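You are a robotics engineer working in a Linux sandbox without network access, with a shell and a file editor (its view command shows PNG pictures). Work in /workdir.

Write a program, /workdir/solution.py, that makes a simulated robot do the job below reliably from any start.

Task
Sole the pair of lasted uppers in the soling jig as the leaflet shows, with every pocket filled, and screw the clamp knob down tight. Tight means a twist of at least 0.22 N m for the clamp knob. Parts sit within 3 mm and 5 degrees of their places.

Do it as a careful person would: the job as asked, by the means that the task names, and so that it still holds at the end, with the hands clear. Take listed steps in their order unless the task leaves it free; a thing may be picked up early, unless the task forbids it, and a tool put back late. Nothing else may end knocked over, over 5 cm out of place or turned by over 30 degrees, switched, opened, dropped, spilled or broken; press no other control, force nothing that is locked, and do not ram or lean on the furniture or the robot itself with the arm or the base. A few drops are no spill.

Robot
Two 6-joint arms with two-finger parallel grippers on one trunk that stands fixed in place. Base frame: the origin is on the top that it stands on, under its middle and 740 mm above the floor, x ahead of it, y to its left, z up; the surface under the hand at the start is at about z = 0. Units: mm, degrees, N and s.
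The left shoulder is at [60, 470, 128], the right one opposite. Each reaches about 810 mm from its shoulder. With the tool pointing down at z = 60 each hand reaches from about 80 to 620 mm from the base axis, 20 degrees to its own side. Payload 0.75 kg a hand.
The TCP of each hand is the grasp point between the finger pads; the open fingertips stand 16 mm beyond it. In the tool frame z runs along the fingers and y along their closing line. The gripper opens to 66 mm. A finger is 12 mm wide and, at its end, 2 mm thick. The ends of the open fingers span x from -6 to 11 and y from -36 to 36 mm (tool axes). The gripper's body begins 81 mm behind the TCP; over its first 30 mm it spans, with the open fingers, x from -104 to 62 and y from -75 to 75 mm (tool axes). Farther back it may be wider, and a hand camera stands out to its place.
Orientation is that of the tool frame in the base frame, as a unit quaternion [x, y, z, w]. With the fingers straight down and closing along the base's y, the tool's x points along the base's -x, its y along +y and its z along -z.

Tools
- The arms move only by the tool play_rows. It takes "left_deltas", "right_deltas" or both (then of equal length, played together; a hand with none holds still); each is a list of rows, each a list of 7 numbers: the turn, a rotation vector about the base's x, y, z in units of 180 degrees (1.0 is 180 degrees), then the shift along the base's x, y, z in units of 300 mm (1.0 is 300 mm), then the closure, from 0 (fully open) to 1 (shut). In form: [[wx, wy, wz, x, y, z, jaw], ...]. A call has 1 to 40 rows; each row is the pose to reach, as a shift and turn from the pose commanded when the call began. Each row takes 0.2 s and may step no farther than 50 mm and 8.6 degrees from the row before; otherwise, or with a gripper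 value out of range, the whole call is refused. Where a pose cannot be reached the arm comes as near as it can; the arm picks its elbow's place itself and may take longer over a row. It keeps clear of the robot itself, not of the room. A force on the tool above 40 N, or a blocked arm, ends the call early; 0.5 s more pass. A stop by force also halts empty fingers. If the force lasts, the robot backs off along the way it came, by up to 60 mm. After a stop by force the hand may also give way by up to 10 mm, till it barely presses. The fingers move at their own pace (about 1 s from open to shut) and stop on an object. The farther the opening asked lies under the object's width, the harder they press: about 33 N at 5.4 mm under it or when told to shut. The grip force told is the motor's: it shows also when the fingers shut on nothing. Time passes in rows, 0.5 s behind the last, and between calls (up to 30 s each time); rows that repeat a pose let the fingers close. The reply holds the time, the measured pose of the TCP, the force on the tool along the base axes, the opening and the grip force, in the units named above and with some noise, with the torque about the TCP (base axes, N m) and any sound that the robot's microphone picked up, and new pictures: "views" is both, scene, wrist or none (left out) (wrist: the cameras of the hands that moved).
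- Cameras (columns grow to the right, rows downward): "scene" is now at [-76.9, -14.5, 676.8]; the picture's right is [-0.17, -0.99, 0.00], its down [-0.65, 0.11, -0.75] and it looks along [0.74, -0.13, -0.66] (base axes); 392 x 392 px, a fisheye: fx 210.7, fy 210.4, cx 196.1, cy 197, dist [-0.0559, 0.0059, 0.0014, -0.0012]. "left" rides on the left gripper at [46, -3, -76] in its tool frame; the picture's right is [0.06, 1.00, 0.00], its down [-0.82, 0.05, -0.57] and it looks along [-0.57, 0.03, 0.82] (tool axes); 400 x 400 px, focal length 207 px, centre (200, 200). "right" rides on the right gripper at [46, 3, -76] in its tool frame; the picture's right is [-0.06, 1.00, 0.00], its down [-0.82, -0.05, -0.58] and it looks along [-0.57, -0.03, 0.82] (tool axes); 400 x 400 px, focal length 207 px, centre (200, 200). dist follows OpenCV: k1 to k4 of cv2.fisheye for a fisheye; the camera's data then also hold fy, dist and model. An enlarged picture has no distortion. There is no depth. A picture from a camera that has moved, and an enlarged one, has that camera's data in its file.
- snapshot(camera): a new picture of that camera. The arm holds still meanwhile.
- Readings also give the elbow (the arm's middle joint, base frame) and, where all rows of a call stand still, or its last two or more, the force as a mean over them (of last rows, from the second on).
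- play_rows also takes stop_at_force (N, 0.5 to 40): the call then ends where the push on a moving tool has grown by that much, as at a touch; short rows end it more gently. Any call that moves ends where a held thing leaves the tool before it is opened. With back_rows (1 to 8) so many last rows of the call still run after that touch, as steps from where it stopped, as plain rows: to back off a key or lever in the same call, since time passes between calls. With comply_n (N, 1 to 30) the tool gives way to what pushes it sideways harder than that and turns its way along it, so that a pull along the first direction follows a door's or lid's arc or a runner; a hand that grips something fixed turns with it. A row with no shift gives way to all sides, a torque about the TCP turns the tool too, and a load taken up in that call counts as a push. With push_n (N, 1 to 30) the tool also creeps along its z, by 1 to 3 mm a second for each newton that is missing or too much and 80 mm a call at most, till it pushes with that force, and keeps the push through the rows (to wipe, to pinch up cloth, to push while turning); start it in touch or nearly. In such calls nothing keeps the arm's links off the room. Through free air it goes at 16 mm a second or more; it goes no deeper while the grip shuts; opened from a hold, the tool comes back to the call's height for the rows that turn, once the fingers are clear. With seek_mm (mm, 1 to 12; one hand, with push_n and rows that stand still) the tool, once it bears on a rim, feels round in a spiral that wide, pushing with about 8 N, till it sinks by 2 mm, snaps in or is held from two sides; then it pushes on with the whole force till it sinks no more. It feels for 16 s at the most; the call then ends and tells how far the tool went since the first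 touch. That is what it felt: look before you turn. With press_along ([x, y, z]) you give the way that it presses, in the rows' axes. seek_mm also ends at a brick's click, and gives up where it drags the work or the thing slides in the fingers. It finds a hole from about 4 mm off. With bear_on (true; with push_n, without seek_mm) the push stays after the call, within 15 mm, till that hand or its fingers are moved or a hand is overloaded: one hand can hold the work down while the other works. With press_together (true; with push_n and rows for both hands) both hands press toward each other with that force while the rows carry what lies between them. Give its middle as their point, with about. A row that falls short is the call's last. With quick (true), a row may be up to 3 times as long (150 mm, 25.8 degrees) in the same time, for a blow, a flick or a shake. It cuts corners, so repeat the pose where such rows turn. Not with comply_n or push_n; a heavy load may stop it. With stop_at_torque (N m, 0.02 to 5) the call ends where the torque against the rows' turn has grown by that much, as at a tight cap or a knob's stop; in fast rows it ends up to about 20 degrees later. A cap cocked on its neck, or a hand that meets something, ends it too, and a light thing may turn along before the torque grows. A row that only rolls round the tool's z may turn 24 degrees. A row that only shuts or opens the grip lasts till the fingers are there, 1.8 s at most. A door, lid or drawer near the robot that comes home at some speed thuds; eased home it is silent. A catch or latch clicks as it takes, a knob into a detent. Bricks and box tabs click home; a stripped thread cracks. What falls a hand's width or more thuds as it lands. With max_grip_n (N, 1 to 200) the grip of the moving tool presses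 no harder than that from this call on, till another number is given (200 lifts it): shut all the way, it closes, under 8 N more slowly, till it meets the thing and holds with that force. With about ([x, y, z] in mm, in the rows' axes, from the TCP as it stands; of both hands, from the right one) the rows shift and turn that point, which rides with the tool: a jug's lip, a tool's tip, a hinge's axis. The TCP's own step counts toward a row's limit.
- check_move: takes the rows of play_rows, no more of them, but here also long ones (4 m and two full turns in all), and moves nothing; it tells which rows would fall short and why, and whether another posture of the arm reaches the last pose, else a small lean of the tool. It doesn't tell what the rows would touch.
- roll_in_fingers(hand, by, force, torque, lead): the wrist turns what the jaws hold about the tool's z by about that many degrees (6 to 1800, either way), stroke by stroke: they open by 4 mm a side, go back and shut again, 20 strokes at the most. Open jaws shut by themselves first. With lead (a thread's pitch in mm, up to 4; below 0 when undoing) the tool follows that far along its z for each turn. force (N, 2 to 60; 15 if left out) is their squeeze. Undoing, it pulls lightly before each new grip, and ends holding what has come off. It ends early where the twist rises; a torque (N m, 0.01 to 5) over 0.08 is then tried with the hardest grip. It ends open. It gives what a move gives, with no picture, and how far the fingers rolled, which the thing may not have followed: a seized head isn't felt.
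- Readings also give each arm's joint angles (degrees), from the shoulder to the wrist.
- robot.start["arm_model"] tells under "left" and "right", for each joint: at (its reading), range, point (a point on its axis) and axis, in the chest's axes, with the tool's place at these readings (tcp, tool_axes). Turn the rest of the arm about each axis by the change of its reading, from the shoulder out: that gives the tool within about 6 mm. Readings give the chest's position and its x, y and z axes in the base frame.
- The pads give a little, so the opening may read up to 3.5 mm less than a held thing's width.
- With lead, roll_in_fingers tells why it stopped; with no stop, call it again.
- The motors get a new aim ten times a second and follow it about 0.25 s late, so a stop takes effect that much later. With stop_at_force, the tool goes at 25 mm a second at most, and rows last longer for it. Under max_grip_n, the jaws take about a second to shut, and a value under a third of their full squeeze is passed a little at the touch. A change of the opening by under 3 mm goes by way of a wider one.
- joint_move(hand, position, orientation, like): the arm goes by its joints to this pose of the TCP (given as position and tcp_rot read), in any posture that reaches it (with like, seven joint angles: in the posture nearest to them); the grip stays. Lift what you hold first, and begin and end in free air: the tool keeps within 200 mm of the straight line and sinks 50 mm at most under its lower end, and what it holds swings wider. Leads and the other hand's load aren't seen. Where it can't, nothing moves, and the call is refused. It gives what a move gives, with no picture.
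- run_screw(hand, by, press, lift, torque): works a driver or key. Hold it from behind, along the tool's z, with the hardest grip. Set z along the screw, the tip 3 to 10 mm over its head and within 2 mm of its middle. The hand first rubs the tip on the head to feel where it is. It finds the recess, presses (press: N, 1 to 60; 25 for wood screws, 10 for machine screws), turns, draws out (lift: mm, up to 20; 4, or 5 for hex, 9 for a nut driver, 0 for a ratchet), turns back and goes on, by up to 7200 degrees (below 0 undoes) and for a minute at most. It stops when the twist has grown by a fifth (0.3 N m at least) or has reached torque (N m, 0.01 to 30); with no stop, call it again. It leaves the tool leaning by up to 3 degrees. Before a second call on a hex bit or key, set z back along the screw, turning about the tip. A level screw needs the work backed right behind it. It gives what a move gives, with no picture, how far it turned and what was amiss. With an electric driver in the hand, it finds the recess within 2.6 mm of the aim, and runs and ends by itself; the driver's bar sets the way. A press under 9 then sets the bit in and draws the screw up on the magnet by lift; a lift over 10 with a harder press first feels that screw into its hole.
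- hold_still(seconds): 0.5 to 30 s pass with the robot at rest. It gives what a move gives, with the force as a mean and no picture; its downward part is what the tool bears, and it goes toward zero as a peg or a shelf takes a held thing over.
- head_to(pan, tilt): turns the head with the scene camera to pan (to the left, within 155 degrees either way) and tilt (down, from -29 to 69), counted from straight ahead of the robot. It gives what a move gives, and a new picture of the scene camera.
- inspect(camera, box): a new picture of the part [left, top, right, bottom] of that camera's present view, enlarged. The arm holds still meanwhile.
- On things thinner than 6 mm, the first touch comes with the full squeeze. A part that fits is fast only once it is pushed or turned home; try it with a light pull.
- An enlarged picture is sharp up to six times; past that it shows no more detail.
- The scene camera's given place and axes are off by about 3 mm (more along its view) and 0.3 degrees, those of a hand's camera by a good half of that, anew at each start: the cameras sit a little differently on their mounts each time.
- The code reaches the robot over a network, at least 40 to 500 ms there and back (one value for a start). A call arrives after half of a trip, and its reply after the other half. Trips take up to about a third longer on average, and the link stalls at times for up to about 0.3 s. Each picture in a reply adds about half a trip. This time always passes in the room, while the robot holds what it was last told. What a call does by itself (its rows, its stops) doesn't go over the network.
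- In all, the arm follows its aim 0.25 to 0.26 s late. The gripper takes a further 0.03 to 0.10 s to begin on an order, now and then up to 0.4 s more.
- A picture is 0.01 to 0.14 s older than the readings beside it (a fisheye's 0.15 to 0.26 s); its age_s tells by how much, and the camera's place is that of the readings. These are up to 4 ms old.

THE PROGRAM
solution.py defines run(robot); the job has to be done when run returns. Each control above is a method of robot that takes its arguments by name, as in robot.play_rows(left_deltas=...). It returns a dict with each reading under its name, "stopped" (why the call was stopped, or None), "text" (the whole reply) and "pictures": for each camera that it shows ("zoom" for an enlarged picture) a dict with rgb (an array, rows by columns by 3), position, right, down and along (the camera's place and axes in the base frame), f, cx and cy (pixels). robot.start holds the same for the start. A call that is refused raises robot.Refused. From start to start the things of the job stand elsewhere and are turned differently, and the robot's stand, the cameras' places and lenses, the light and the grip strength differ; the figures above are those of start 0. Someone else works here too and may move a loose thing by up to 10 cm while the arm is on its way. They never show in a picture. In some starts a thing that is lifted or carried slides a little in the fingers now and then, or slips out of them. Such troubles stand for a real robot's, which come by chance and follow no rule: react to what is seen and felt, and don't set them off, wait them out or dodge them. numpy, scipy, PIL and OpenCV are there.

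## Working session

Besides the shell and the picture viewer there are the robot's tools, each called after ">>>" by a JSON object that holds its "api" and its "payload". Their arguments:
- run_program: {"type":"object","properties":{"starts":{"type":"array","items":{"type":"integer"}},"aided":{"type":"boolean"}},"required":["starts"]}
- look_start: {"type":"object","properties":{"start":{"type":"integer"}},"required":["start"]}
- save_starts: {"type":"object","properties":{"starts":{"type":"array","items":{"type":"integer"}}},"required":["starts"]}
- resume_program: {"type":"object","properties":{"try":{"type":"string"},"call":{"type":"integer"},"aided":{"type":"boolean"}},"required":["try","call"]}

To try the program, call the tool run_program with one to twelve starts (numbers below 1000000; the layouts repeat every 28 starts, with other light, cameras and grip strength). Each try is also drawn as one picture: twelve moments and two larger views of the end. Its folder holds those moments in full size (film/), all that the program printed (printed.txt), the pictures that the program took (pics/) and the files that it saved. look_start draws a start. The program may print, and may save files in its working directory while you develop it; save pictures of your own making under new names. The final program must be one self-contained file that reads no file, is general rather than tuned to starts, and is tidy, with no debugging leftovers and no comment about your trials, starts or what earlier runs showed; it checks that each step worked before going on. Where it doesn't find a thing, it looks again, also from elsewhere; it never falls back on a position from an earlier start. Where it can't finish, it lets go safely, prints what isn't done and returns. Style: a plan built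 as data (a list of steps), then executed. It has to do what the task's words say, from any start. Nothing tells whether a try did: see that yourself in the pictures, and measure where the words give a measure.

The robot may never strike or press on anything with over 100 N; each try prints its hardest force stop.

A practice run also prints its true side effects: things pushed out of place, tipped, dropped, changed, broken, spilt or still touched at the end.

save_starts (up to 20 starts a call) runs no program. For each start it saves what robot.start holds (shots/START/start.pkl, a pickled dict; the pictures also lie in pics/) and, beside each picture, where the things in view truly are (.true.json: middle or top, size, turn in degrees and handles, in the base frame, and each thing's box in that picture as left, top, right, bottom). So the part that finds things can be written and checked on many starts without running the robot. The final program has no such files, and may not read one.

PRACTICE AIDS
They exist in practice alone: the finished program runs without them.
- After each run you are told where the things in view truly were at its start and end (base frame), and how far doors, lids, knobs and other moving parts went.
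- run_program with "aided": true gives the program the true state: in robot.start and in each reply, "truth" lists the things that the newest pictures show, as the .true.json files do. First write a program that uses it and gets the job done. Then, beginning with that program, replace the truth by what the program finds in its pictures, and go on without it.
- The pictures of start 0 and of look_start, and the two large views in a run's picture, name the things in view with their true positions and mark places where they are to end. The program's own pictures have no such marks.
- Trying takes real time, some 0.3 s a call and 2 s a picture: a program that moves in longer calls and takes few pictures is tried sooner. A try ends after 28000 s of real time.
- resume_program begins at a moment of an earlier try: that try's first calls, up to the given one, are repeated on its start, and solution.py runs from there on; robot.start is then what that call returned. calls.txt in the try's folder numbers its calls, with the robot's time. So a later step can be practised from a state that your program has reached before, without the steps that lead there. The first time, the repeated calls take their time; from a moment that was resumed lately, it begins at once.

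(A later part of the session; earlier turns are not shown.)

>>> {"api": "run_program", "payload": {"starts": [1,9,10,15]}}

```text
start 1: the program ran to its end; ended at 281 s after 114 calls; force stops 1, the hardest at 40 N; side effects: none; picture: runs/030_start1/film.png
truly, at the start (base frame, mm): left outsole middle [437.0, 174.0, 5.0], turned 0.0 degrees; left midsole middle [450.0, 265.0, 11.0], turned 6.0 degrees; lasted left upper middle [526.0, 411.0, 41.0], turned -76.0 degrees; cushion pad middle [509.0, 118.0, 5.0], turned 97.0 degrees; heel light middle [199.0, 309.0, 5.0], turned -7.0 degrees; arch shank middle [328.0, 321.0, 5.0], turned 180.0 degrees; press cap middle [162.0, 135.0, 9.0], turned 4.0 degrees; right outsole middle [375.0, -211.0, 5.0], turned -16.0 degrees; right midsole middle [455.0, -340.0, 11.0], turned -9.0 degrees; lasted right upper middle [383.0, -440.0, 41.0], turned 10.0 degrees; cushion pad middle [298.0, -350.0, 5.0], turned -120.0 degrees; cushion pad middle [327.0, -309.0, 5.0], turned -79.0 degrees; heel light middle [150.0, -381.0, 5.0], turned 67.0 degrees; arch shank middle [695.0, -295.0, 5.0], turned -70.0 degrees; press cap middle [296.0, 254.0, 9.0], turned -125.0 degrees; press bar middle [560.0, -499.0, 6.0], turned -175.0 degrees
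truly, at the end (base frame, mm): left outsole middle [437.0, 174.0, 5.0], turned 0.0 degrees; left midsole middle [450.0, 265.0, 11.0], turned 6.0 degrees; lasted left upper middle [526.0, 411.0, 41.0], turned -76.0 degrees; cushion pad middle [410.0, 118.0, 5.0], turned 87.0 degrees; cushion pad middle [438.0, 362.0, 5.0], turned -38.0 degrees; cushion pad middle [128.0, 178.0, 5.0], turned 25.0 degrees; heel light middle [249.0, 228.0, 5.0], turned -18.0 degrees; arch shank middle [328.0, 321.0, 5.0], turned 180.0 degrees; press cap middle [162.0, 135.0, 9.0], turned 4.0 degrees; right outsole middle [375.0, -211.0, 5.0], turned -16.0 degrees; right midsole middle [455.0, -340.0, 11.0], turned -9.0 degrees; lasted right upper middle [383.0, -440.0, 41.0], turned 10.0 degrees; cushion pad middle [108.0, -238.0, 5.0], turned 123.0 degrees; heel light middle [150.0, -381.0, 5.0], turned 67.0 degrees; press cap middle [296.0, 254.0, 9.0], turned -125.0 degrees; press bar middle [560.0, -499.0, 6.0], turned -175.0 degrees
TROUBLE the arch shank is not where it should be
TROUBLE the fingers did not close on the heel light
    raise Trouble('the move ended early: ' + str(self.reply['stopped'] or 'the arm fell short'))
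<run_path>.Trouble: the move ended early: stopped in row 3 (right hand): the force on the tool passed its limit at 40 N (the readings are from after the stop); the commanded pose is now the measured one

END calls 114 t 281.3 real 371

start 9: the program ran to its end; ended at 438 s after 171 calls; force stops 0; side effects: none; picture: runs/030_start9/film.png
truly, at the start (base frame, mm): left outsole middle [441.0, 173.0, 5.0], turned 7.0 degrees; left midsole middle [447.0, 291.0, 11.0], turned 0.0 degrees; cushion pad middle [585.0, 256.0, 5.0], turned -87.0 degrees; cushion pad middle [250.0, 56.0, 5.0], turned 102.0 degrees; cushion pad middle [241.0, 125.0, 5.0], turned 23.0 degrees; heel light middle [181.0, 334.0, 5.0], turned -146.0 degrees; press cap middle [112.0, 167.0, 9.0], turned -66.0 degrees; right outsole middle [449.0, -197.0, 5.0], turned 3.0 degrees; right midsole middle [486.0, -371.0, 11.0], turned 89.0 degrees; lasted right upper middle [288.0, -469.0, 41.0], turned -57.0 degrees; cushion pad middle [452.0, -259.0, 5.0], turned -180.0 degrees; cushion pad middle [229.0, -270.0, 5.0], turned 179.0 degrees; heel light middle [347.0, -323.0, 5.0], turned -93.0 degrees; press cap middle [295.0, -302.0, 9.0], turned 98.0 degrees; press bar middle [612.0, -371.0, 6.0], turned -105.0 degrees; clamp knob middle [258.0, -136.0, 9.0], turned 174.0 degrees
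truly, at the end (base frame, mm): left outsole middle [441.0, 173.0, 5.0], turned 7.0 degrees; left midsole middle [447.0, 291.0, 11.0], turned 0.0 degrees; lasted left upper middle [480.0, 485.0, 41.0], turned 172.0 degrees; cushion pad middle [522.0, 330.0, 5.0], turned -49.0 degrees; cushion pad middle [241.0, 125.0, 5.0], turned 23.0 degrees; heel light middle [181.0, 334.0, 5.0], turned -146.0 degrees; arch shank middle [651.0, 262.0, 5.0], turned -166.0 degrees; press cap middle [112.0, 167.0, 9.0], turned -66.0 degrees; right outsole middle [449.0, -197.0, 5.0], turned 3.0 degrees; right midsole middle [486.0, -371.0, 11.0], turned 89.0 degrees; lasted right upper middle [288.0, -469.0, 41.0], turned -57.0 degrees; cushion pad middle [452.0, -259.0, 5.0], turned -180.0 degrees; cushion pad middle [229.0, -269.0, 5.0], turned 179.0 degrees; heel light middle [325.0, -231.0, 5.0], turned -83.0 degrees; arch shank middle [483.0, -519.0, 5.0], turned 153.0 degrees; press cap middle [295.0, -302.0, 9.0], turned 98.0 degrees
END calls 171 t 437.3 real 489

start 10: the program ran to its end; ended at 395 s after 208 calls; force stops 0; side effects: none; picture: runs/030_start10/film.png
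truly, at the start (base frame, mm): left outsole middle [343.0, 159.0, 5.0], turned 1.0 degrees; left midsole middle [266.0, 308.0, 11.0], turned 180.0 degrees; lasted left upper middle [411.0, 448.0, 41.0], turned 68.0 degrees; cushion pad middle [226.0, 436.0, 5.0], turned -9.0 degrees; heel light middle [193.0, 42.0, 5.0], turned -170.0 degrees; press cap middle [157.0, 188.0, 9.0], turned -144.0 degrees; right outsole middle [292.0, -214.0, 5.0], turned 171.0 degrees; right midsole middle [556.0, -372.0, 11.0], turned 71.0 degrees; lasted right upper middle [277.0, -498.0, 41.0], turned -86.0 degrees; cushion pad middle [247.0, -381.0, 5.0], turned 90.0 degrees; cushion pad middle [150.0, -372.0, 5.0], turned -63.0 degrees; arch shank middle [109.0, -357.0, 5.0], turned 92.0 degrees; press cap middle [53.0, -327.0, 9.0], turned -147.0 degrees; press bar middle [398.0, -447.0, 6.0], turned 109.0 degrees; clamp knob middle [138.0, 116.0, 9.0], turned -62.0 degrees; soling leaflet middle [547.0, -18.0, 133.0], turned -91.0 degrees
truly, at the end (base frame, mm): left outsole middle [343.0, 159.0, 5.0], turned 1.0 degrees; left midsole middle [266.0, 308.0, 11.0], turned 180.0 degrees; lasted left upper middle [411.0, 448.0, 41.0], turned 68.0 degrees; cushion pad middle [227.0, 433.0, 5.0], turned -12.0 degrees; press cap middle [157.0, 188.0, 9.0], turned -144.0 degrees; right outsole middle [292.0, -214.0, 5.0], turned 171.0 degrees; right midsole middle [556.0, -372.0, 11.0], turned 71.0 degrees; lasted right upper middle [277.0, -498.0, 41.0], turned -86.0 degrees; cushion pad middle [246.0, -381.0, 5.0], turned 87.0 degrees; cushion pad middle [150.0, -372.0, 5.0], turned -63.0 degrees; arch shank middle [342.0, -304.0, 5.0], turned -46.0 degrees; press cap middle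 [53.0, -327.0, 9.0], turned -147.0 degrees; press bar middle [398.0, -447.0, 6.0], turned 109.0 degrees; clamp knob middle [138.0, 116.0, 9.0], turned -62.0 degrees; left cavity frame middle [338.0, -839.0, 14.0], turned -90.0 degrees
TROUBLE the heel light is not where it should be
END calls 208 t 394.7 real 494

start 15: the program ran to its end; ended at 377 s after 176 calls; force stops 0; side effects: none; picture: runs/030_start15/film.png
truly, at the start (base frame, mm): left outsole middle [380.0, 157.0, 5.0], turned 2.0 degrees; left midsole middle [538.0, 305.0, 11.0], turned 163.0 degrees; lasted left upper middle [385.0, 471.0, 41.0], turned 130.0 degrees; cushion pad middle [314.0, -172.0, 5.0], turned -25.0 degrees; cushion pad middle [292.0, 224.0, 5.0], turned 5.0 degrees; heel light middle [243.0, -61.0, 5.0], turned 40.0 degrees; arch shank middle [199.0, 214.0, 5.0], turned 107.0 degrees; press cap middle [359.0, 258.0, 9.0], turned -123.0 degrees; right outsole middle [437.0, -214.0, 5.0], turned 0.0 degrees; right midsole middle [425.0, -305.0, 11.0], turned -4.0 degrees; lasted right upper middle [461.0, -445.0, 41.0], turned 128.0 degrees; cushion pad middle [297.0, -330.0, 5.0], turned -136.0 degrees; cushion pad middle [328.0, -468.0, 5.0], turned -120.0 degrees; heel light middle [168.0, -266.0, 5.0], turned 80.0 degrees; arch shank middle [284.0, -399.0, 5.0], turned 89.0 degrees; press cap middle [198.0, -334.0, 9.0], turned -51.0 degrees
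truly, at the end (base frame, mm): left outsole middle [380.0, 157.0, 5.0], turned 2.0 degrees; left midsole middle [538.0, 305.0, 11.0], turned 163.0 degrees; lasted left upper middle [385.0, 471.0, 41.0], turned 130.0 degrees; cushion pad middle [290.0, 223.0, 5.0], turned 7.0 degrees; press cap middle [359.0, 258.0, 9.0], turned -123.0 degrees; right outsole middle [437.0, -214.0, 5.0], turned 0.0 degrees; right midsole middle [425.0, -305.0, 11.0], turned -4.0 degrees; lasted right upper middle [461.0, -445.0, 41.0], turned 128.0 degrees; cushion pad middle [222.0, -487.0, 5.0], turned -70.0 degrees; cushion pad middle [297.0, -330.0, 5.0], turned -136.0 degrees; cushion pad middle [328.0, -468.0, 5.0], turned -120.0 degrees; heel light middle [170.0, -265.0, 5.0], turned 79.0 degrees; arch shank middle [284.0, -400.0, 5.0], turned 90.0 degrees; press cap middle [198.0, -334.0, 9.0], turned -51.0 degrees; press bar middle [625.0, -421.0, 6.0], turned -5.0 degrees; clamp knob middle [250.0, -191.0, 9.0], turned 167.0 degrees
END calls 176 t 377.0 real 460
```

```bash
cd /workdir && cut -c1-190 runs/030_start1/out.txt | grep -v "^  L[0-9]* jig" | head -90
```

```text
== finding the things call 0 t 0
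  found: missing ['arch shank 5'] raised []
  found: missing [] raised []
  L11 search
== rake arch shank 5 [ 697. -294.   -0.] 110 call 0 t 0
  L12 rch shank 5:0.96/84 sur 0.8 arm [1.3 0.4 0.5] own [-1.   1.1  0.   0.   0.  -0.9]
    go 4.0 [1.1 2.  2.5] [ 0.3 -0.3  0.4]
    go 5.0 [ 0.4 -0.5 -5. ] [-0.3  0.4 -0.1]
    go 4.0 [1.1 0.9 2.9] [ 0.1 -0.2  0.1]
    go 3 [2.4 2.  6.6] [ 0.5 -0.7  0.1]
    go 5 [ 0.   0.7 -2.8] [-0.1 -0.1 -0.1]
    go 8 [-1.3 -1.2 -6.7] [-0.2  0.6 -0.1]
  found: missing [] raised []
  now [([321.0, 319.0, -0.0], 1), ([683.0, -306.0, -0.0], 166)]
== rake cushion pad 13 [502. 117.  -0.] 2 call 0 t 0
  L13 hion pad 13:0.65/16 sur 2.6 arm [ 0.3 -0.   0.1] own [ 5.7 -1.4  0.   0.  -0.  -1.1]
  L14 hion pad 13:0.65/16 sur 2.6 arm [ 0.3 -0.   0.1] own [ 5.7 -1.4  0.   0.  -0.  -1.1]
  L15 hion pad 13:0.65/16 sur 2.6 arm [ 0.3 -0.   0.1] own [ 5.7 -1.4  0.   0.  -0.  -1.1]
    go 4.0 [-2.1 -0.7  1.8] [-0.1  0.1 -0. ]
    go 5.0 [-4.2  1.  -3.4] [ 0.4  0.5 -0.1]
    go 4.0 [-0.9 -0.8  1.7] [-0.1 -0.3 -0. ]
    go 3 [1.9 0.8 2.4] [ 0.  -0.3  0.1]
    go 5 [1.6 0.2 0.9] [ 0.1 -0.2  0.2]
    go 8 [-1.9  1.1 -3.1] [0.3 0.3 0. ]
  found: missing [] raised []
  now [([437.0, 361.0, -0.0], 1), ([127.0, 177.0, 0.0], -6), ([326.0, -310.0, -0.0], 0), ([298.0, -351.0, -0.0], -1), ([107.0, -239.0, -0.0], 5), ([409.0, 117.0, -0.0], 4)]
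== rake heel light 6 [198. 308.  -0.] -5 call 0 t 0
  L16 eel light 6:0.92/40 sur 0.8 arm [0.5 0.1 0.1] own [ 0.4 -1.4 -0.  -0.  -0.  -1.2]
    go 4.0 [-1.5  0.1 -1.2] [0.4 0.3 0. ]
    go 3 [-0.6  1.8 -0.4] [0.3 0.3 0.4]
    go 5 [-3.3  2.9 -0.7] [0.6 0.5 0.3]
    go 8 [-0.8 -0.9  4.3] [-0.6 -0.3 -0. ]
  found: missing [] raised []
  now [([248.0, 227.0, -0.0], -17), ([149.0, -383.0, -0.0], 66)]
== right arch shank call 0 t 0
  L17 rch shank 5:0.18/58 sur 2.0 arm [0.3 0.2 0.1] own [-4.6 -3.8  2.3  0.7 -1.5  1.1]
  L18 rch shank 5:0.18/58 sur 2.0 arm [0.3 0.2 0.1] own [-4.6 -3.8  2.3  0.7 -1.5  1.1]
  L19 rch shank 5:0.18/58 sur 2.0 arm [0.3 0.2 0.1] own [-4.6 -3.8  2.3  0.7 -1.5  1.1]
TROUBLE the arch shank is not where it should be
  found: missing [] raised []
== right heel light call 0 t 0
  L20 eel light 6:0.80/52 sur 1.2 arm [-0.3 -0.1 -0.4] own [ 0.6  0.2  0.6  0.6  1.6 -0.2]
  L21 eel light 6:0.68/52 sur 3.3 arm [-0.8 -1.   0. ] own [-0.4  0.2  0.5 -0.5  7.3  0.4]
  L22 eel light 6:0.68/52 sur 3.3 arm [-0.8 -1.   0. ] own [-0.4  0.2  0.5 -0.5  7.3  0.4]
  L23 eel light 6:0.68/52 sur 3.3 arm [-0.8 -1.   0. ] own [-0.4  0.2  0.5 -0.5  7.3  0.4]
  L24 eel light 6:0.74/52 sur 3.4 arm [ 0.6 -0.7 -0.3] own [-0.4 -0.2 -0.2 -0.7  0.1  0.1]
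  examined heel light 6 [248.2 226.9   0.9] 162 tilt 8.9 [0.85 0.92 0.6  2.77 2.74 0.96]
  choice heel light 7 [ 149. -383.] right cost 6.0 w 26 lean 12 
  L25 eel light 7:0.91/54 sur 1.3 arm [-0.3 -1.5  0.1] own [ 0.8 -1.1  0.   0.   0.  -0.4]
  L26 eel light 7:0.91/82 sur 0.5 arm [ 0.1 -0.  -0.2] own [-0.1  0.3 -0.  -0.  -0.   0.4]
  SHORT ["right hand out of reach, approached as far as the arm can: row 1 (row 1: the arm would meet the robot's body; short by 3.0 mm and 1.0 degrees)"]
    go 4.0 [-1.9 -0.2  1.6] [-0.9  0.6 -0.6]
  SHORT ["right hand out of reach, approached as far as the arm can: row 2 (row 2: the arm would meet the robot's body; short by 6.0 mm and 0.0 degrees)"]
    go 4.0 [-2.  -0.3 10.9] [-0.9  0.6 -0.6]
  SHORT ["right hand out of reach, approached as far as the arm can: row 1 (row 1: the arm would meet the robot's body; short by 6.0 mm and 1.0 degrees)"]
    go 4.0 [-2.  -0.4 10.9] [-0.9  0.6 -0.6]
  SHORT ["right hand out of reach, approached as far as the arm can: row 3 (row 3: the arm would meet the robot's body; short by 5.0 mm and 1.0 degrees)"]
    go 4.0 [-4.3 -3.7 12.1] [-2.1  1.3 -0.7]
    go 5.0 [-3.3 -2.2 13.7] [-1.4  0.8 -0.6]
  SHORT ["right hand out of reach, approached as far as the arm can: row 1 (row 1: the arm would meet the robot's body; short by 3.0 mm and 1.0 degrees)"]
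    go 4.0 [-5.2 -2.8 25.5] [-2.1  1.4 -1. ]
  gap 0.0 -> 0.0 23.2N z 48.7 F [-0.88  2.56 -5.64]
TROUBLE the fingers did not close on the heel light
  gap 8.0 -> 7.2 0.1N z 49.0 F [ 3.42 -1.64 -3.15]
  STOP play_rows stopped in row 3 (right hand): the force on the tool passed its limit at 40 N (the readings are from after the stop); the commanded pose is now the measured one
CRASH Traceback (most recent call last):
  File "solution.py", line 2019, in _run
    T = part.pose(); job.pick(part, choice)
                     ~~~~~~~~^^^^^^^^^^^^^^
  File "solution.py", line 1661, in pick
    raise Trouble(f'the fingers did not close on the {kind.name}')
<run_path>.Trouble: the fingers did not close on the heel light

During handling of the above exception, another exception occurred:

Traceback (most recent call last):
  File "solution.py", line 1992, in run
    else: _run(robot)
          ~~~~^^^^^^^
  File "solution.py", line 2022, in _run
    print('TROUBLE', e); job.clear_hands(); job.survey()
                         ~~~~~~~~~~~~~~~^^
  File "solution.py", line 1866, in clear_hands
    self.empty_hand(arm)
    ~~~~~~~~~~~~~~~^^^^^
  File "solution.py", line 1858, in empty_hand
    self.rise(arm, 45)
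    ~~~~~~~~~^^^^^^^^^
  File "solution.py", line 1466, in rise
    arm.follow([joints for joints in stages if joints is not None] or [arm.joints], learn=arm.synced)
```

```bash
cd /workdir && for s in 9 10 15; do echo "--- $s"; grep -v "^  L\|^  found: missing \[\] raised \[\]" runs/030_start$s/out.txt | cut -c1-150; done | head -190
```

```text
--- 9
== finding the things call 0 t 0
== rake arch shank 4 [611. 300.  -0.] 16 call 0 t 0
    go 4.0 [1.6 1.  0.3] [-0.2  0.1 -0.1]
    go 3 [ 0.1 -0.1 -0.3] [-0.2  0.1 -0.2]
    go 5 [ 0.6  0.3 -1.1] [-0.3 -0.  -0.1]
    go 8 [-0.5  1.1 -3.1] [-0.1  0.3  0.2]
  now [([646.0, 259.0, -0.0], 14), ([479.0, -517.0, -0.0], 153)]
== rake cushion pad 8 [580. 253.  -0.] -3 call 0 t 0
    go 4.0 [ 1.2 -1.6  1.6] [-0.3 -0.4 -0.1]
    go 5.0 [-0.4 -0.3 -5.2] [ 0.3  0.4 -0.1]
    go 4.0 [ 0.9 -0.3  1.7] [ 0.1 -0.3  0.1]
    go 3 [ 0.  -1.3  0.5] [ 0.  -0.  -0.1]
    go 5 [ 0.2 -0.9  0.6] [-0.3 -0.1  0.1]
    go 8 [-2.4 -0.5 -3.8] [-0.   0.3  0.3]
  now [([247.0, 53.0, -0.0], -2), ([166.0, -230.0, -0.0], 1), ([226.0, -272.0, -0.0], 1), ([448.0, -261.0, -0.0], 1), ([238.0, 122.0, -0.0], 2), ([516
== rake heel light 7 [ 344. -326.    0.] 87 call 0 t 0
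    go 4.0 [ 0.7  0.2 -1.3] [-0.1  0.3 -0. ]
    go 3 [ 1.5 -0.3  2.1] [-0.1 -0.2  0. ]
    go 5 [ 2.9 -3.4  2.1] [-0.1 -0.5 -0.1]
    go 8 [0.8 0.7 2. ] [ 0.4 -0.5 -0. ]
  now [([179.0, 331.0, 0.0], 34), ([321.0, -234.0, 0.0], 98)]
== right arch shank call 0 t 0
  examined arch shank 4 [647.8 259.    0. ] 13 tilt 0.0 [1.   1.   0.1  0.05 0.05 1.  ]
  choice arch shank 5 [ 479. -516.] right cost 2.6 w 34 lean 0 
    go 4.0 [ 0.9 -0.6 -0.5] [-0.   0.1  0.1]
  gap 0.0 -> 32.8 25.6N z 22.2 F [ 2.57 -0.66  4.98]
    go 8 [0.3 0.8 0.8] [ 0.  -0.3  0.3]
    go 4 [ 1.1 -1.9  4.2] [-0.2 -0.3 -0.3]
  gap 42.7 -> 42.8 0.1N z 17.3 F [ 0.82 -0.05  6.07]
== right heel light call 0 t 0
  examined heel light 7 [ 321.2 -232.1    0. ] 97 tilt 0.0 [1.   1.   0.1  0.05 0.05 1.  ]
  choice heel light 7 [ 321. -232.] right cost 3.3 w 18 lean 12 
    go 4.0 [-0.4  0.4  0.7] [0.2 0.  0.1]
  gap 0.0 -> 16.9 25.4N z 21.2 F [-0.43 -1.02  4.3 ]
    go 8 [-0.9 -0.   0. ] [ 0. -0.  0.]
    go 4 [ 1.3 -0.   3.7] [ 0.  -0.3 -0.3]
  gap 26.7 -> 27.0 0.1N z 15.9 F [ 1.22 -0.03  9.49]
== left heel pad call 0 t 0
  examined cushion pad 13 [515.4 330.1   0. ] 4 tilt 0.0 [1.   1.   0.1  0.05 0.05 1.  ]
  choice cushion pad 13 [515. 330.] left cost 2.7 w 18 lean 0 
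    go 4.0 [1.4 0.1 0.5] [-0.1 -0.1 -0.1]
  gap 0.0 -> 16.5 25.8N z 22.5 F [2.71 0.1  5.53]
    go 8 [-1.4  0.2 -3.5] [0.3 0.6 0.1]
    go 4 [ 1.  -0.4  4. ] [ 0.  -0.3 -0.1]
  gap 26.7 -> 26.5 0.1N z 22.3 F [ 3.94 -1.25  1.62]
== left outer pad call 0 t 0
  choice cushion pad 13 [515. 330.] left cost 3.1 w 18 lean 6 
    go 4.0 [0.5 0.3 1. ] [-0.2 -0.   0.1]
    go 4.0 [0.  0.3 0.6] [-0.2 -0.3  0.2]
  gap 0.0 -> 16.6 25.7N z 22.2 F [-2.37  0.99  4.38]
    go 8 [-1.5  0.4 -3. ] [0.2 0.3 0.1]
    go 4 [ 0.2 -1.3  3.9] [-0.1 -0.2 -0.5]
  gap 26.7 -> 26.6 0.1N z 22.1 F [ 4.17 -1.05  1.15]
== right heel pad call 0 t 0
  choice cushion pad 9 [ 227. -270.] right cost 2.5 w 18 lean 0 
    go 4.0 [ 0.1 -1.4 -2.2] [-0.4  0.4 -0.1]
    go 4.0 [ 0.7 -0.6 -0.8] [ 0.  -0.  -0.2]
  gap 0.0 -> 16.3 26.0N z 21.5 F [ 0.1  -1.58  4.21]
    go 8 [-0.1  0.5  2.4] [ 0.5 -0.6 -0. ]
    go 4 [-0.6  1.1  2.8] [-0.   0.1  0.2]
  gap 26.7 -> 26.4 0.2N z 15.8 F [-1.89 -1.45 12.37]
== right outer pad call 0 t 0
  choice cushion pad 9 [ 227. -270.] right cost 2.7 w 18 lean 0 
    go 4.0 [-0.1  0.3 -1.7] [-0.1  0.  -0. ]
    go 5.0 [-0.1  0.3  2. ] [ 0.3 -0.3  0.3]
    go 4.0 [ 0.3  1.  -0.4] [-0.1  0.1  0.3]
  gap 0.0 -> 16.5 26.1N z 21.8 F [0.3  0.73 5.9 ]
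    go 8 [0.1 0.4 0.6] [ 0.3 -0.3  0.1]
    go 4 [-0.4  0.8  2.9] [-0.1  0.1 -0.3]
  gap 26.7 -> 26.5 0.1N z 16.1 F [ 0.79 -0.55 13.89]
END calls 171 t 437.3 real 489
--- 10
== finding the things call 0 t 0
== rake arch shank 4 [130. 299.  -0.] 47 call 0 t 0
    go 4.0 [-1.   0.9 -0.9] [0.5 0.5 0.1]
    go 3 [-1.5  0.3  3.7] [ 0.4  0.2 -0. ]
    go 5 [-2.5  0.7  4. ] [ 0.1  0.1 -0.3]
    go 8 [ 1.1 -0.2  1.2] [-0.2 -0.2 -0.1]
  now [([194.0, 224.0, -0.0], 41), ([106.0, -356.0, -0.0], 93)]
== rake cushion pad 13 [90. 46.  0.] 1 call 0 t 0
    go 4.0 [-0.  -2.6  0.8] [-0.   0.  -0.3]
    go 5.0 [ 0.1 -0.4 -2.4] [ 0.4 -0.   0.4]
    go 4.0 [ 0.1 -2.4  0.1] [ 0.1 -0.   0.4]
    go 5.0 [-0.6 -0.1 -2.1] [-0.2 -0.  -0.2]
    go 4.0 [-0.5 -0.3 -0.8] [-0.3 -0.1 -0.2]
    go 3 [-1.5 -0.2  0.5] [-0.3  0.1 -0.1]
    go 5 [-3.  -1.8  1.8] [-0.7  0.1 -0.3]
    go 8 [-0.4  1.2 -2.2] [-0.   0.1  0.1]
  found: missing [] raised [('arch shank 5', 103.0, -354.0, 6.0)]
  now [([217.0, 436.0, -0.0], -1), ([120.0, -76.0, 0.0], 1), ([68.0, -95.0, 0.0], 1), ([145.0, -371.0, -0.0], -2), ([243.0, -379.0, -0.0], 0), ([181.0
== rake heel light 7 [186.  43.   0.] 13 call 0 t 0
    go 4.0 [0.5 2.  1.8] [ 0.1  0.  -0. ]
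    go 5.0 [-1.   0.8 -1.3] [0.2 0.1 0.1]
    go 4.0 [-1.1  0.6  0.1] [ 0.2 -0.2  0.2]
    go 3 [-0.7  2.6  5.1] [ 1.1 -0.1 -0.2]
    go 5 [0.3 0.7 2.8] [ 0.3  0.1 -0.3]
    go 8 [ 0.6 -1.9 -0.3] [ 0.2  0.2 -0.3]
  now [([451.0, -273.0, -0.0], 96), ([188.0, -53.0, 0.0], 13)]
== right arch shank call 0 t 0
  examined arch shank 4 [193.9 224.4   0. ] 41 tilt 0.0 [1.   1.   0.1  0.05 0.05 1.  ]
  examined arch shank 5 [ 104.7 -355.8    0. ] 92 tilt 0.0 [1.   1.   0.1  0.05 0.05 1.  ]
  choice arch shank 5 [ 105. -356.] right cost 6.0 w 14 lean 28 RELAY
    go 4.0 [-0.   0.4  1.1] [ 0.3 -0.1  0.2]
    go 4.0 [ 0.8 -0.8 -2.1] [-0.3  0.1  0.1]
    go 5.0 [-0.3 -0.8  0.4] [ 0.2 -0.1 -0.1]
    go 4.0 [-1.1 -1.1 -0.2] [-0.1  0.  -0.1]
  gap 0.0 -> 12.9 19.6N z 19.6 F [-0.12 -0.36  6.22]
    go 8 [ 0.2 -0.2 -0. ] [ 0.4 -0.1  0.1]
    go 4 [2.4 0.5 4.7] [ 0.2 -0.1 -0.2]
  gap 22.9 -> 23.0 0.1N z 15.7 F [ 2.47 -0.76  5.93]
== right heel light call 0 t 0
TROUBLE the heel light is not where it should be
== left heel pad call 0 t 0
  examined cushion pad 10 [181.  82.   0.] 0 tilt 0.0 [1.   1.   0.1  0.05 0.05 1.  ]
  choice cushion pad 8 [217. 437.] left cost 2.8 w 18 lean 0 
    go 4.0 [-0.7 -0.2 -0.4] [-0.2 -0.1  0.2]
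    go 4.0 [-0.6  1.4 -1.3] [0.2 0.4 0.4]
  gap 0.0 -> 16.3 19.1N z 21.4 F [ 1.91 -0.24  6.78]
    go 8 [-0.9  1.3  0.1] [-0.1 -0.3  0.2]
    go 4 [ 0.5 -0.7  1.3] [-0.2  0.3 -0.1]
  gap 26.7 -> 25.9 0.0N z 17.3 F [-5.23 -1.89 20.66]
== left outer pad call 0 t 0
  choice cushion pad 8 [217. 437.] left cost 2.9 w 18 lean 0 
    go 4.0 [-0.6  1.2 -2.1] [0.2 0.6 0.2]
    go 5.0 [0.1 0.5 0. ] [-0.1 -0.5  0.1]
    go 4.0 [0.3 0.1 0.2] [-0.   0.1 -0. ]
  gap 0.0 -> 16.7 20.0N z 22.7 F [ 1.61 -0.18  6.72]
    go 8 [-1.   0.1  0.6] [ 0.  -0.8 -0. ]
    go 4 [ 0.8 -0.7  3.1] [ 0.2 -0.1 -0.2]
  gap 26.7 -> 26.9 0.1N z 18.9 F [-0.53  0.19  8.65]
== right heel pad call 0 t 0
  choice cushion pad 11 [ 243. -379.] right cost 2.6 w 18 lean 0 
    go 4.0 [-1.1 -0.3 -0.2] [-0.3  0.5  0.3]
  gap 0.0 -> 16.7 19.7N z 22.5 F [0.55 0.37 6.52]
    go 8 [-0.7 -2.   1.7] [ 0.1 -0.6  0.4]
    go 4 [ 1.9 -0.1  3.7] [ 0.1 -0.4 -0.3]
  gap 26.7 -> 26.5 0.1N z 18.3 F [-0.02  0.42  8.69]
== right outer pad call 0 t 0
  choice cushion pad 11 [ 243. -379.] right cost 2.6 w 18 lean 0 
    go 4.0 [-2.4 -1.4 -1.9] [-0.1  0.9 -0.4]
    go 5.0 [ 0.7 -0.6  1.8] [ 0.1 -0.6  0.2]
    go 4.0 [2.  0.6 0.4] [ 0.  -0.2 -0.2]
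    go 5.0 [0.6 0.4 1.4] [ 0.2 -0.4  0. ]
    go 4.0 [ 1.5  1.3 -0.1] [0.2 0.  0.3]
    go 4.0 [0.7 0.  0.9] [-0.2  0.  -0.2]
  gap 0.0 -> 16.4 19.8N z 23.3 F [0.54 0.37 5.75]
    go 8 [0.8 0.3 1.3] [ 0.3 -0.5 -0.1]
    go 4 [-0.5  0.4  1.3] [-0.2  0.5  0.1]
  gap 26.7 -> 26.3 0.1N z 17.1 F [-0.27 -0.44  9.52]
END calls 208 t 394.7 real 494
--- 15
== finding the things call 0 t 0
== rake arch shank 4 [199. 216.  -0.] 107 call 0 t 0
    go 4.0 [-0.2  0.9 -0.5] [ 0.5  0.1 -0.1]
    go 3 [ 0.8 -0.6  7.9] [-0.1 -0.2 -0.1]
    go 5 [7.3 1.  8.5] [-0.8 -1.3 -0. ]
    go 8 [ 0.4 -0.6  0.1] [-0.3  0.1  0.2]
  now [([143.0, 137.0, -0.0], 107), ([280.0, -398.0, -0.0], 89)]
== rake cushion pad 11 [ 311. -171.   -0.] 0 call 0 t 0
    go 4.0 [-0.4 -0.7 -0.2] [-0.   0.3  0. ]
    go 3 [-0.  -0.2 -0.2] [-0.2  0.1 -0. ]
    go 5 [-0.5 -1.5 -1. ] [-0.3  0.1 -0.2]
    go 8 [-0.3 -0.7 -0.8] [-0.3 -0.1 -0.2]
  now [([291.0, 224.0, -0.0], -2), ([109.0, 166.0, 0.0], -3), ([325.0, -466.0, -0.0], 0), ([223.0, -127.0, -0.0], 1), ([219.0, -485.0, -0.0], -1), ([2
== rake heel light 6 [242. -61.   0.] 40 call 0 t 0
    go 4.0 [-0.9  1.3  0.4] [-0.1 -0.1  0.3]
    go 3 [-0.7  0.2 -0.6] [ 0.3  0.2 -0.1]
    go 5 [0.4 0.4 0.3] [ 0.3  0.2 -0.1]
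    go 8 [-1.2 -1.4 -1.6] [0.  0.4 0. ]
  now [([148.0, -65.0, 0.0], 35), ([167.0, -265.0, 0.0], -100)]
== right arch shank call 0 t 0
  examined arch shank 4 [144.3 137.9   0. ] 107 tilt 0.0 [1.   1.   0.1  0.05 0.05 1.  ]
  choice arch shank 5 [ 282. -398.] right cost 2.7 w 34 lean 0 
    go 4.0 [-0.3  0.5 -0.1] [-0.1  0.3  0.1]
  gap 0.0 -> 33.1 26.3N z 22.3 F [ 0.27 -0.87  6.74]
    go 8 [-1.   0.3  1. ] [-0.1 -0.1 -0.2]
    go 4 [-0.  -0.4  2.7] [ 0.  -0.2 -0.1]
  gap 42.7 -> 43.0 0.1N z 16.5 F [-0.9   0.   10.08]
== right heel light call 0 t 0
  examined heel light 6 [146.4 -64.8   0. ] 35 tilt 0.0 [1.   1.   0.1  0.05 0.05 1.  ]
  choice heel light 7 [ 167. -265.] right cost 3.4 w 18 lean 12 
    go 4.0 [-1.  -1.6 -2.5] [-0.6  0.4  0. ]
    go 4.0 [-0.8  0.  -0.8] [-0.1  0.3 -0. ]
  gap 0.0 -> 16.9 26.3N z 20.7 F [0.2  0.33 4.21]
    go 8 [-0.5 -0.5  1.1] [ 0.4 -0.4 -0.1]
    go 4 [1.  0.7 3.2] [ 0.2  0.1 -0. ]
  gap 26.7 -> 26.8 0.1N z 19.9 F [ 1.62 -0.17 -0.35]
== left heel pad call 0 t 0
  examined cushion pad 13 [ 222.9 -126.9    0. ] 4 tilt 0.0 [1.   1.   0.1  0.05 0.05 1.  ]
```

```bash
cd /workdir && wc -l src/*.py && cat mk.py && cat t_dev.py && ls runs | tail -20
```

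```text
  131 src/a_geo.py
  310 src/b_fit.py
  251 src/c_arm.py
  209 src/d_shapes.py
  310 src/e_scene.py
  158 src/f_plan.py
  522 src/g_job.py
 1891 total
import sys,glob
# mk.py [extra file | python statement]... -> solution.py from src/*.py
s=''.join(open(f).read() for f in sorted(glob.glob('src/*.py')))
import base64
for e in sys.argv[1:]: s+='\nRESUME='+repr(base64.b64encode(open(e,'rb').read()))+'\n' if e.endswith('.pkl') else '\n\n'+(open(e).read() if e.endswith('.py') else e+'\n')
open('solution.py','w').write(s); compile(s,'solution.py','exec'); print(len(s.splitlines()),'lines')
import pickle, time, traceback, copy, builtins
_OUT = []
def print(*a, **k):
    _OUT.append(' '.join(map(str, a)))
np.set_printoptions(precision=2, suppress=True, linewidth=200)
LOG, STATE, _look, _run, _tiles = [], dict(step='prep', n=0), Scene.look, run, Scene.tiles
def _draw(fit, view, text):
    im = cv2.resize(np.clip(view.rgb[..., ::-1], 0, 255).astype(np.uint8), None, fx=1.5, fy=1.5, interpolation=cv2.INTER_CUBIC)
    for e, (f, w) in zip(fit.edges, fit.picks):
        for u, k in zip(e.pixels, w):
            cv2.circle(im, tuple(np.round(((u + .5) * 1.5 - .5) * 16).astype(int)), 14, (0, 255, 0) if k > .4 else (0, 0, 255), -1, cv2.LINE_AA, 4)
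    cv2.putText(im, text, (3, 14), 0, .5, (0, 255, 255))
    return im
def look(self, arm, view, focus, *a, **k):
    fit = _look(self, arm, view, focus, *a, **k); STATE['n'] += 1; n = STATE['n']
    txt = ' '.join(f'{t.name[-11:]}:{fit.score[t]:.2f}/{fit.count[t]:.0f}' for t in focus)
    d = untwist(inv(arm.pose()) @ arm.pose(fit.values))
    if VERBOSE: print(f'  L{n} {txt} sur {fit.surprise:.1f} arm {d[:3].round(1)} own {(fit.values[focus[0].name] - self.belief[focus[0].name]).round(1)}')
    cv2.imwrite(f'L{n:03d}.jpg', _draw(fit, view, f'{n} {STATE["step"]} {txt}'))
    LOG.append(dict(n=n, step=STATE['step'], view={**view.__dict__, 'rgb': view.rgb.astype(np.uint8)}, cam=arm.camera(fit.values), tool=arm.pose(fit.values), gap=arm.gap, side=arm.side, joints=arm.joints,
                    focus=[t.name for t in focus], things={t.name: (t.kind.name, t.pose(fit.values)) for t in self.things()}))
    return fit
def tiles(self):
    v = _tiles(self); LOG.append(dict(n=-1, tiles=[{**t.__dict__, 'rgb': t.rgb.astype(np.uint8)} for t in v])); return v
Scene.look, Scene.tiles = look, tiles
def _wrap(cls, name, after):
    old = getattr(cls, name)
    def new(self, *a, **k):
        r = old(self, *a, **k); after(self, r, *a, **k); return r
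    setattr(cls, name, new)
_wrap(Arm, 'set_gap', lambda s, r, g: print(f'  gap {g:.1f} -> {s.gap} {s.grip}N z {s.pose()[2,3]:.1f} F {s.force}'))
_wrap(Job, 'choose', lambda s, r, step, *a: print(f'  choice {r[0].name} {r[0].pose()[:2,3].round()} {r[1].arm.side} cost {r[1].cost:.1f} w {r[1].grasp.width:.0f} lean {np.degrees(np.arccos(min(1,-r[1].grasp.tool[2,2]))):.0f}', 'RELAY' if r[2] is not None else ''))
def _known(s, r, views, *a):
    print('  found: missing', [p.name for p in s.missing()], 'raised', [(p.name, *p.middle().round().tolist()) for p in s.loose() if p.known and p.middle()[2] > 1])
    if len(views) == 1: STATE['n'] += 1; cv2.imwrite(f'L{STATE["n"]:03d}.jpg', views[0].rgb[..., ::-1].astype(np.uint8)); LOG.append(dict(n=-2, view={**views[0].__dict__, 'rgb': views[0].rgb.astype(np.uint8)}, cam=a[0](views[0], s.belief))); print(f'  L{STATE["n"]} search')
_wrap(Scene, 'find_parts', _known)
_wrap(Job, 'examine', lambda s, r, p: print('  examined', p.name, p.middle().round(1), round(yaw_of(p.pose())), 'tilt', round(tilt_of(p.pose()), 1), s.belief.deviation(p.name)))
class Counting:
    def __init__(s, r): s.r, s.start, s.Refused, s.calls, s.clock = r, r.start, r.Refused, 0, 0
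    def __getattr__(s, name):
        def f(**k):
            rep = getattr(s.r, name)(**k); s.calls += 1; s.clock = rep.get('clock', s.clock)
            for key in rep:
                if 'sound' in key or 'hear' in key: print('  SOUND', rep[key])
            if rep.get('stopped'): print('  STOP', name, rep['stopped'])
            if name == 'play_rows' and 'short' in rep['text']: print('  SHORT', [l for l in rep['text'].split('\n') if 'short' in l])
            return rep
        return f
STOP, TOURS, RESUME, MOVES, VERBOSE = None, (), None, False, True
def _go(s, r, goal, step=25.0, **k):
    if MOVES and step <= 8: print('    go', step, (s.pose()[:3, 3] - goal[:3, 3]).round(1), untwist(s.pose() @ inv(goal))[3:].round(1))
_wrap(Arm, 'go', _go)
def dump(job):
    nm = lambda p: None if p is None else getattr(p, 'name', None) or p.side
    return dict(belief=job.belief.__dict__, calls=job.robot.calls, placed={k: v.name for k, v in job.placed.items()},
                arms=[{k: v for k, v in a.__dict__.items() if k not in ('robot', 'belief', 'reply')} for a in job.arms],
                things={t.name: {**{k: v for k, v in t.__dict__.items() if k not in ('belief', 'kind')}, 'parent': nm(t.parent)} for t in [job.scene.jig, job.scene.leaflet] + job.scene.parts})
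def restore(robot, d):
    init = Arm.__init__
    def fake(self, robot, side, belief): self.__dict__.update(d['arms'][side == 'right']); self.robot, self.belief = robot, belief
    Arm.__init__ = fake; job = Job(robot); Arm.__init__ = init
    job.belief.__dict__.update(d['belief']); T = {t.name: t for t in [job.scene.jig, job.scene.leaflet] + job.scene.parts}; T.update({a.side: a for a in job.arms})
    for n, v in d['things'].items(): T[n].__dict__.update(v); T[n].parent = T.get(v['parent'])
    job.placed = {k: T[v] for k, v in d['placed'].items()}
    return job
def tour(job, step):
    part = job.placed[step.name]; STATE['step'] = 'tour ' + step.name; ground = job.scene.ground()
    for side in ('left', 'right'):
        arm = job.arms[side == 'right']; sign = SIDES[side]; arm.closure = 0.0; n = 0
        c = carry(job.scene.jig.pose(), [-10, 50 * sign, part.pose()[2, 3] + part.kind.height / 2])
        for yaw, lean, bearing, dist in ((0, 5, 0, 200), (90, 10, -90, 200), (-90, 25, -90, 210), (170, 10, -30, 200), (-140, 30, -40, 220), (40, 35, -50, 210), (-40, 20, -40, 190), (130, 25, -60, 220)):
            R = turn('z', sign * bearing) @ turn('y', -lean) @ turn('z', sign * (yaw - bearing)) @ DOWN
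            for extra in (0, 30, 60):
                T = shift(*(c - (dist + extra) * carry(R, [-0.12, 0, 0.99]) - carry(R, arm.mount()[:3, 3]))) @ R
                if arm.slack(arm.solve(T)) < 0 or ground.room(carry(shift(z=-10) @ T, hand_points(FULL_GAP))) < 11: continue
                try: job.travel(arm, T); job.observe(arm, [job.scene.jig], least=0.0)
                except Trouble as e: print(e)
                break
def _step(name):
    old = getattr(Job, name)
    def new(self, step):
        STATE['step'] = step.name; print(f'== {step.name} call {self.robot.calls} t {self.robot.clock:.0f}')
        if step.name == STOP: raise SystemExit
        r = old(self, step)
        if step.name in TOURS: tour(self, step)
        return r
    setattr(Job, name, new)
for _n in {s.action for s in PLAN} - {'clear_hands'}: _step(_n)
def run(robot):
    robot = Counting(robot); t0 = time.time()
    try:
        if RESUME:
            d = pickle.loads(__import__('base64').b64decode(RESUME)); robot.calls = d['calls']; job = restore(robot, d)
            if 'EXPERIMENT' in globals(): EXPERIMENT(job)
            else:
                for step in PLAN:
                    if step.name not in job.placed and not job.carry_out(step): break
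                job.clear_hands()
        else: _run(robot)
    except SystemExit: pass
    except Exception: print('CRASH', traceback.format_exc())
    print('END calls', robot.calls, 't', robot.clock, 'real', round(time.time() - t0))
    pickle.dump(LOG, open('log.pkl', 'wb')); open('out.txt', 'w').write('\n'.join(_OUT) + '\n')
    builtins.print('\n'.join(l[-300:] for l in _OUT if not l.startswith((' ', '==')))[-700:])
026_start13
026_start2
027_start10
028_start1
028_start10
028_start11
028_start13
028_start14
028_start15
028_start16
028_start2
028_start3
028_start4
028_start6
028_start8
029_start1
030_start1
030_start10
030_start15
030_start9
```

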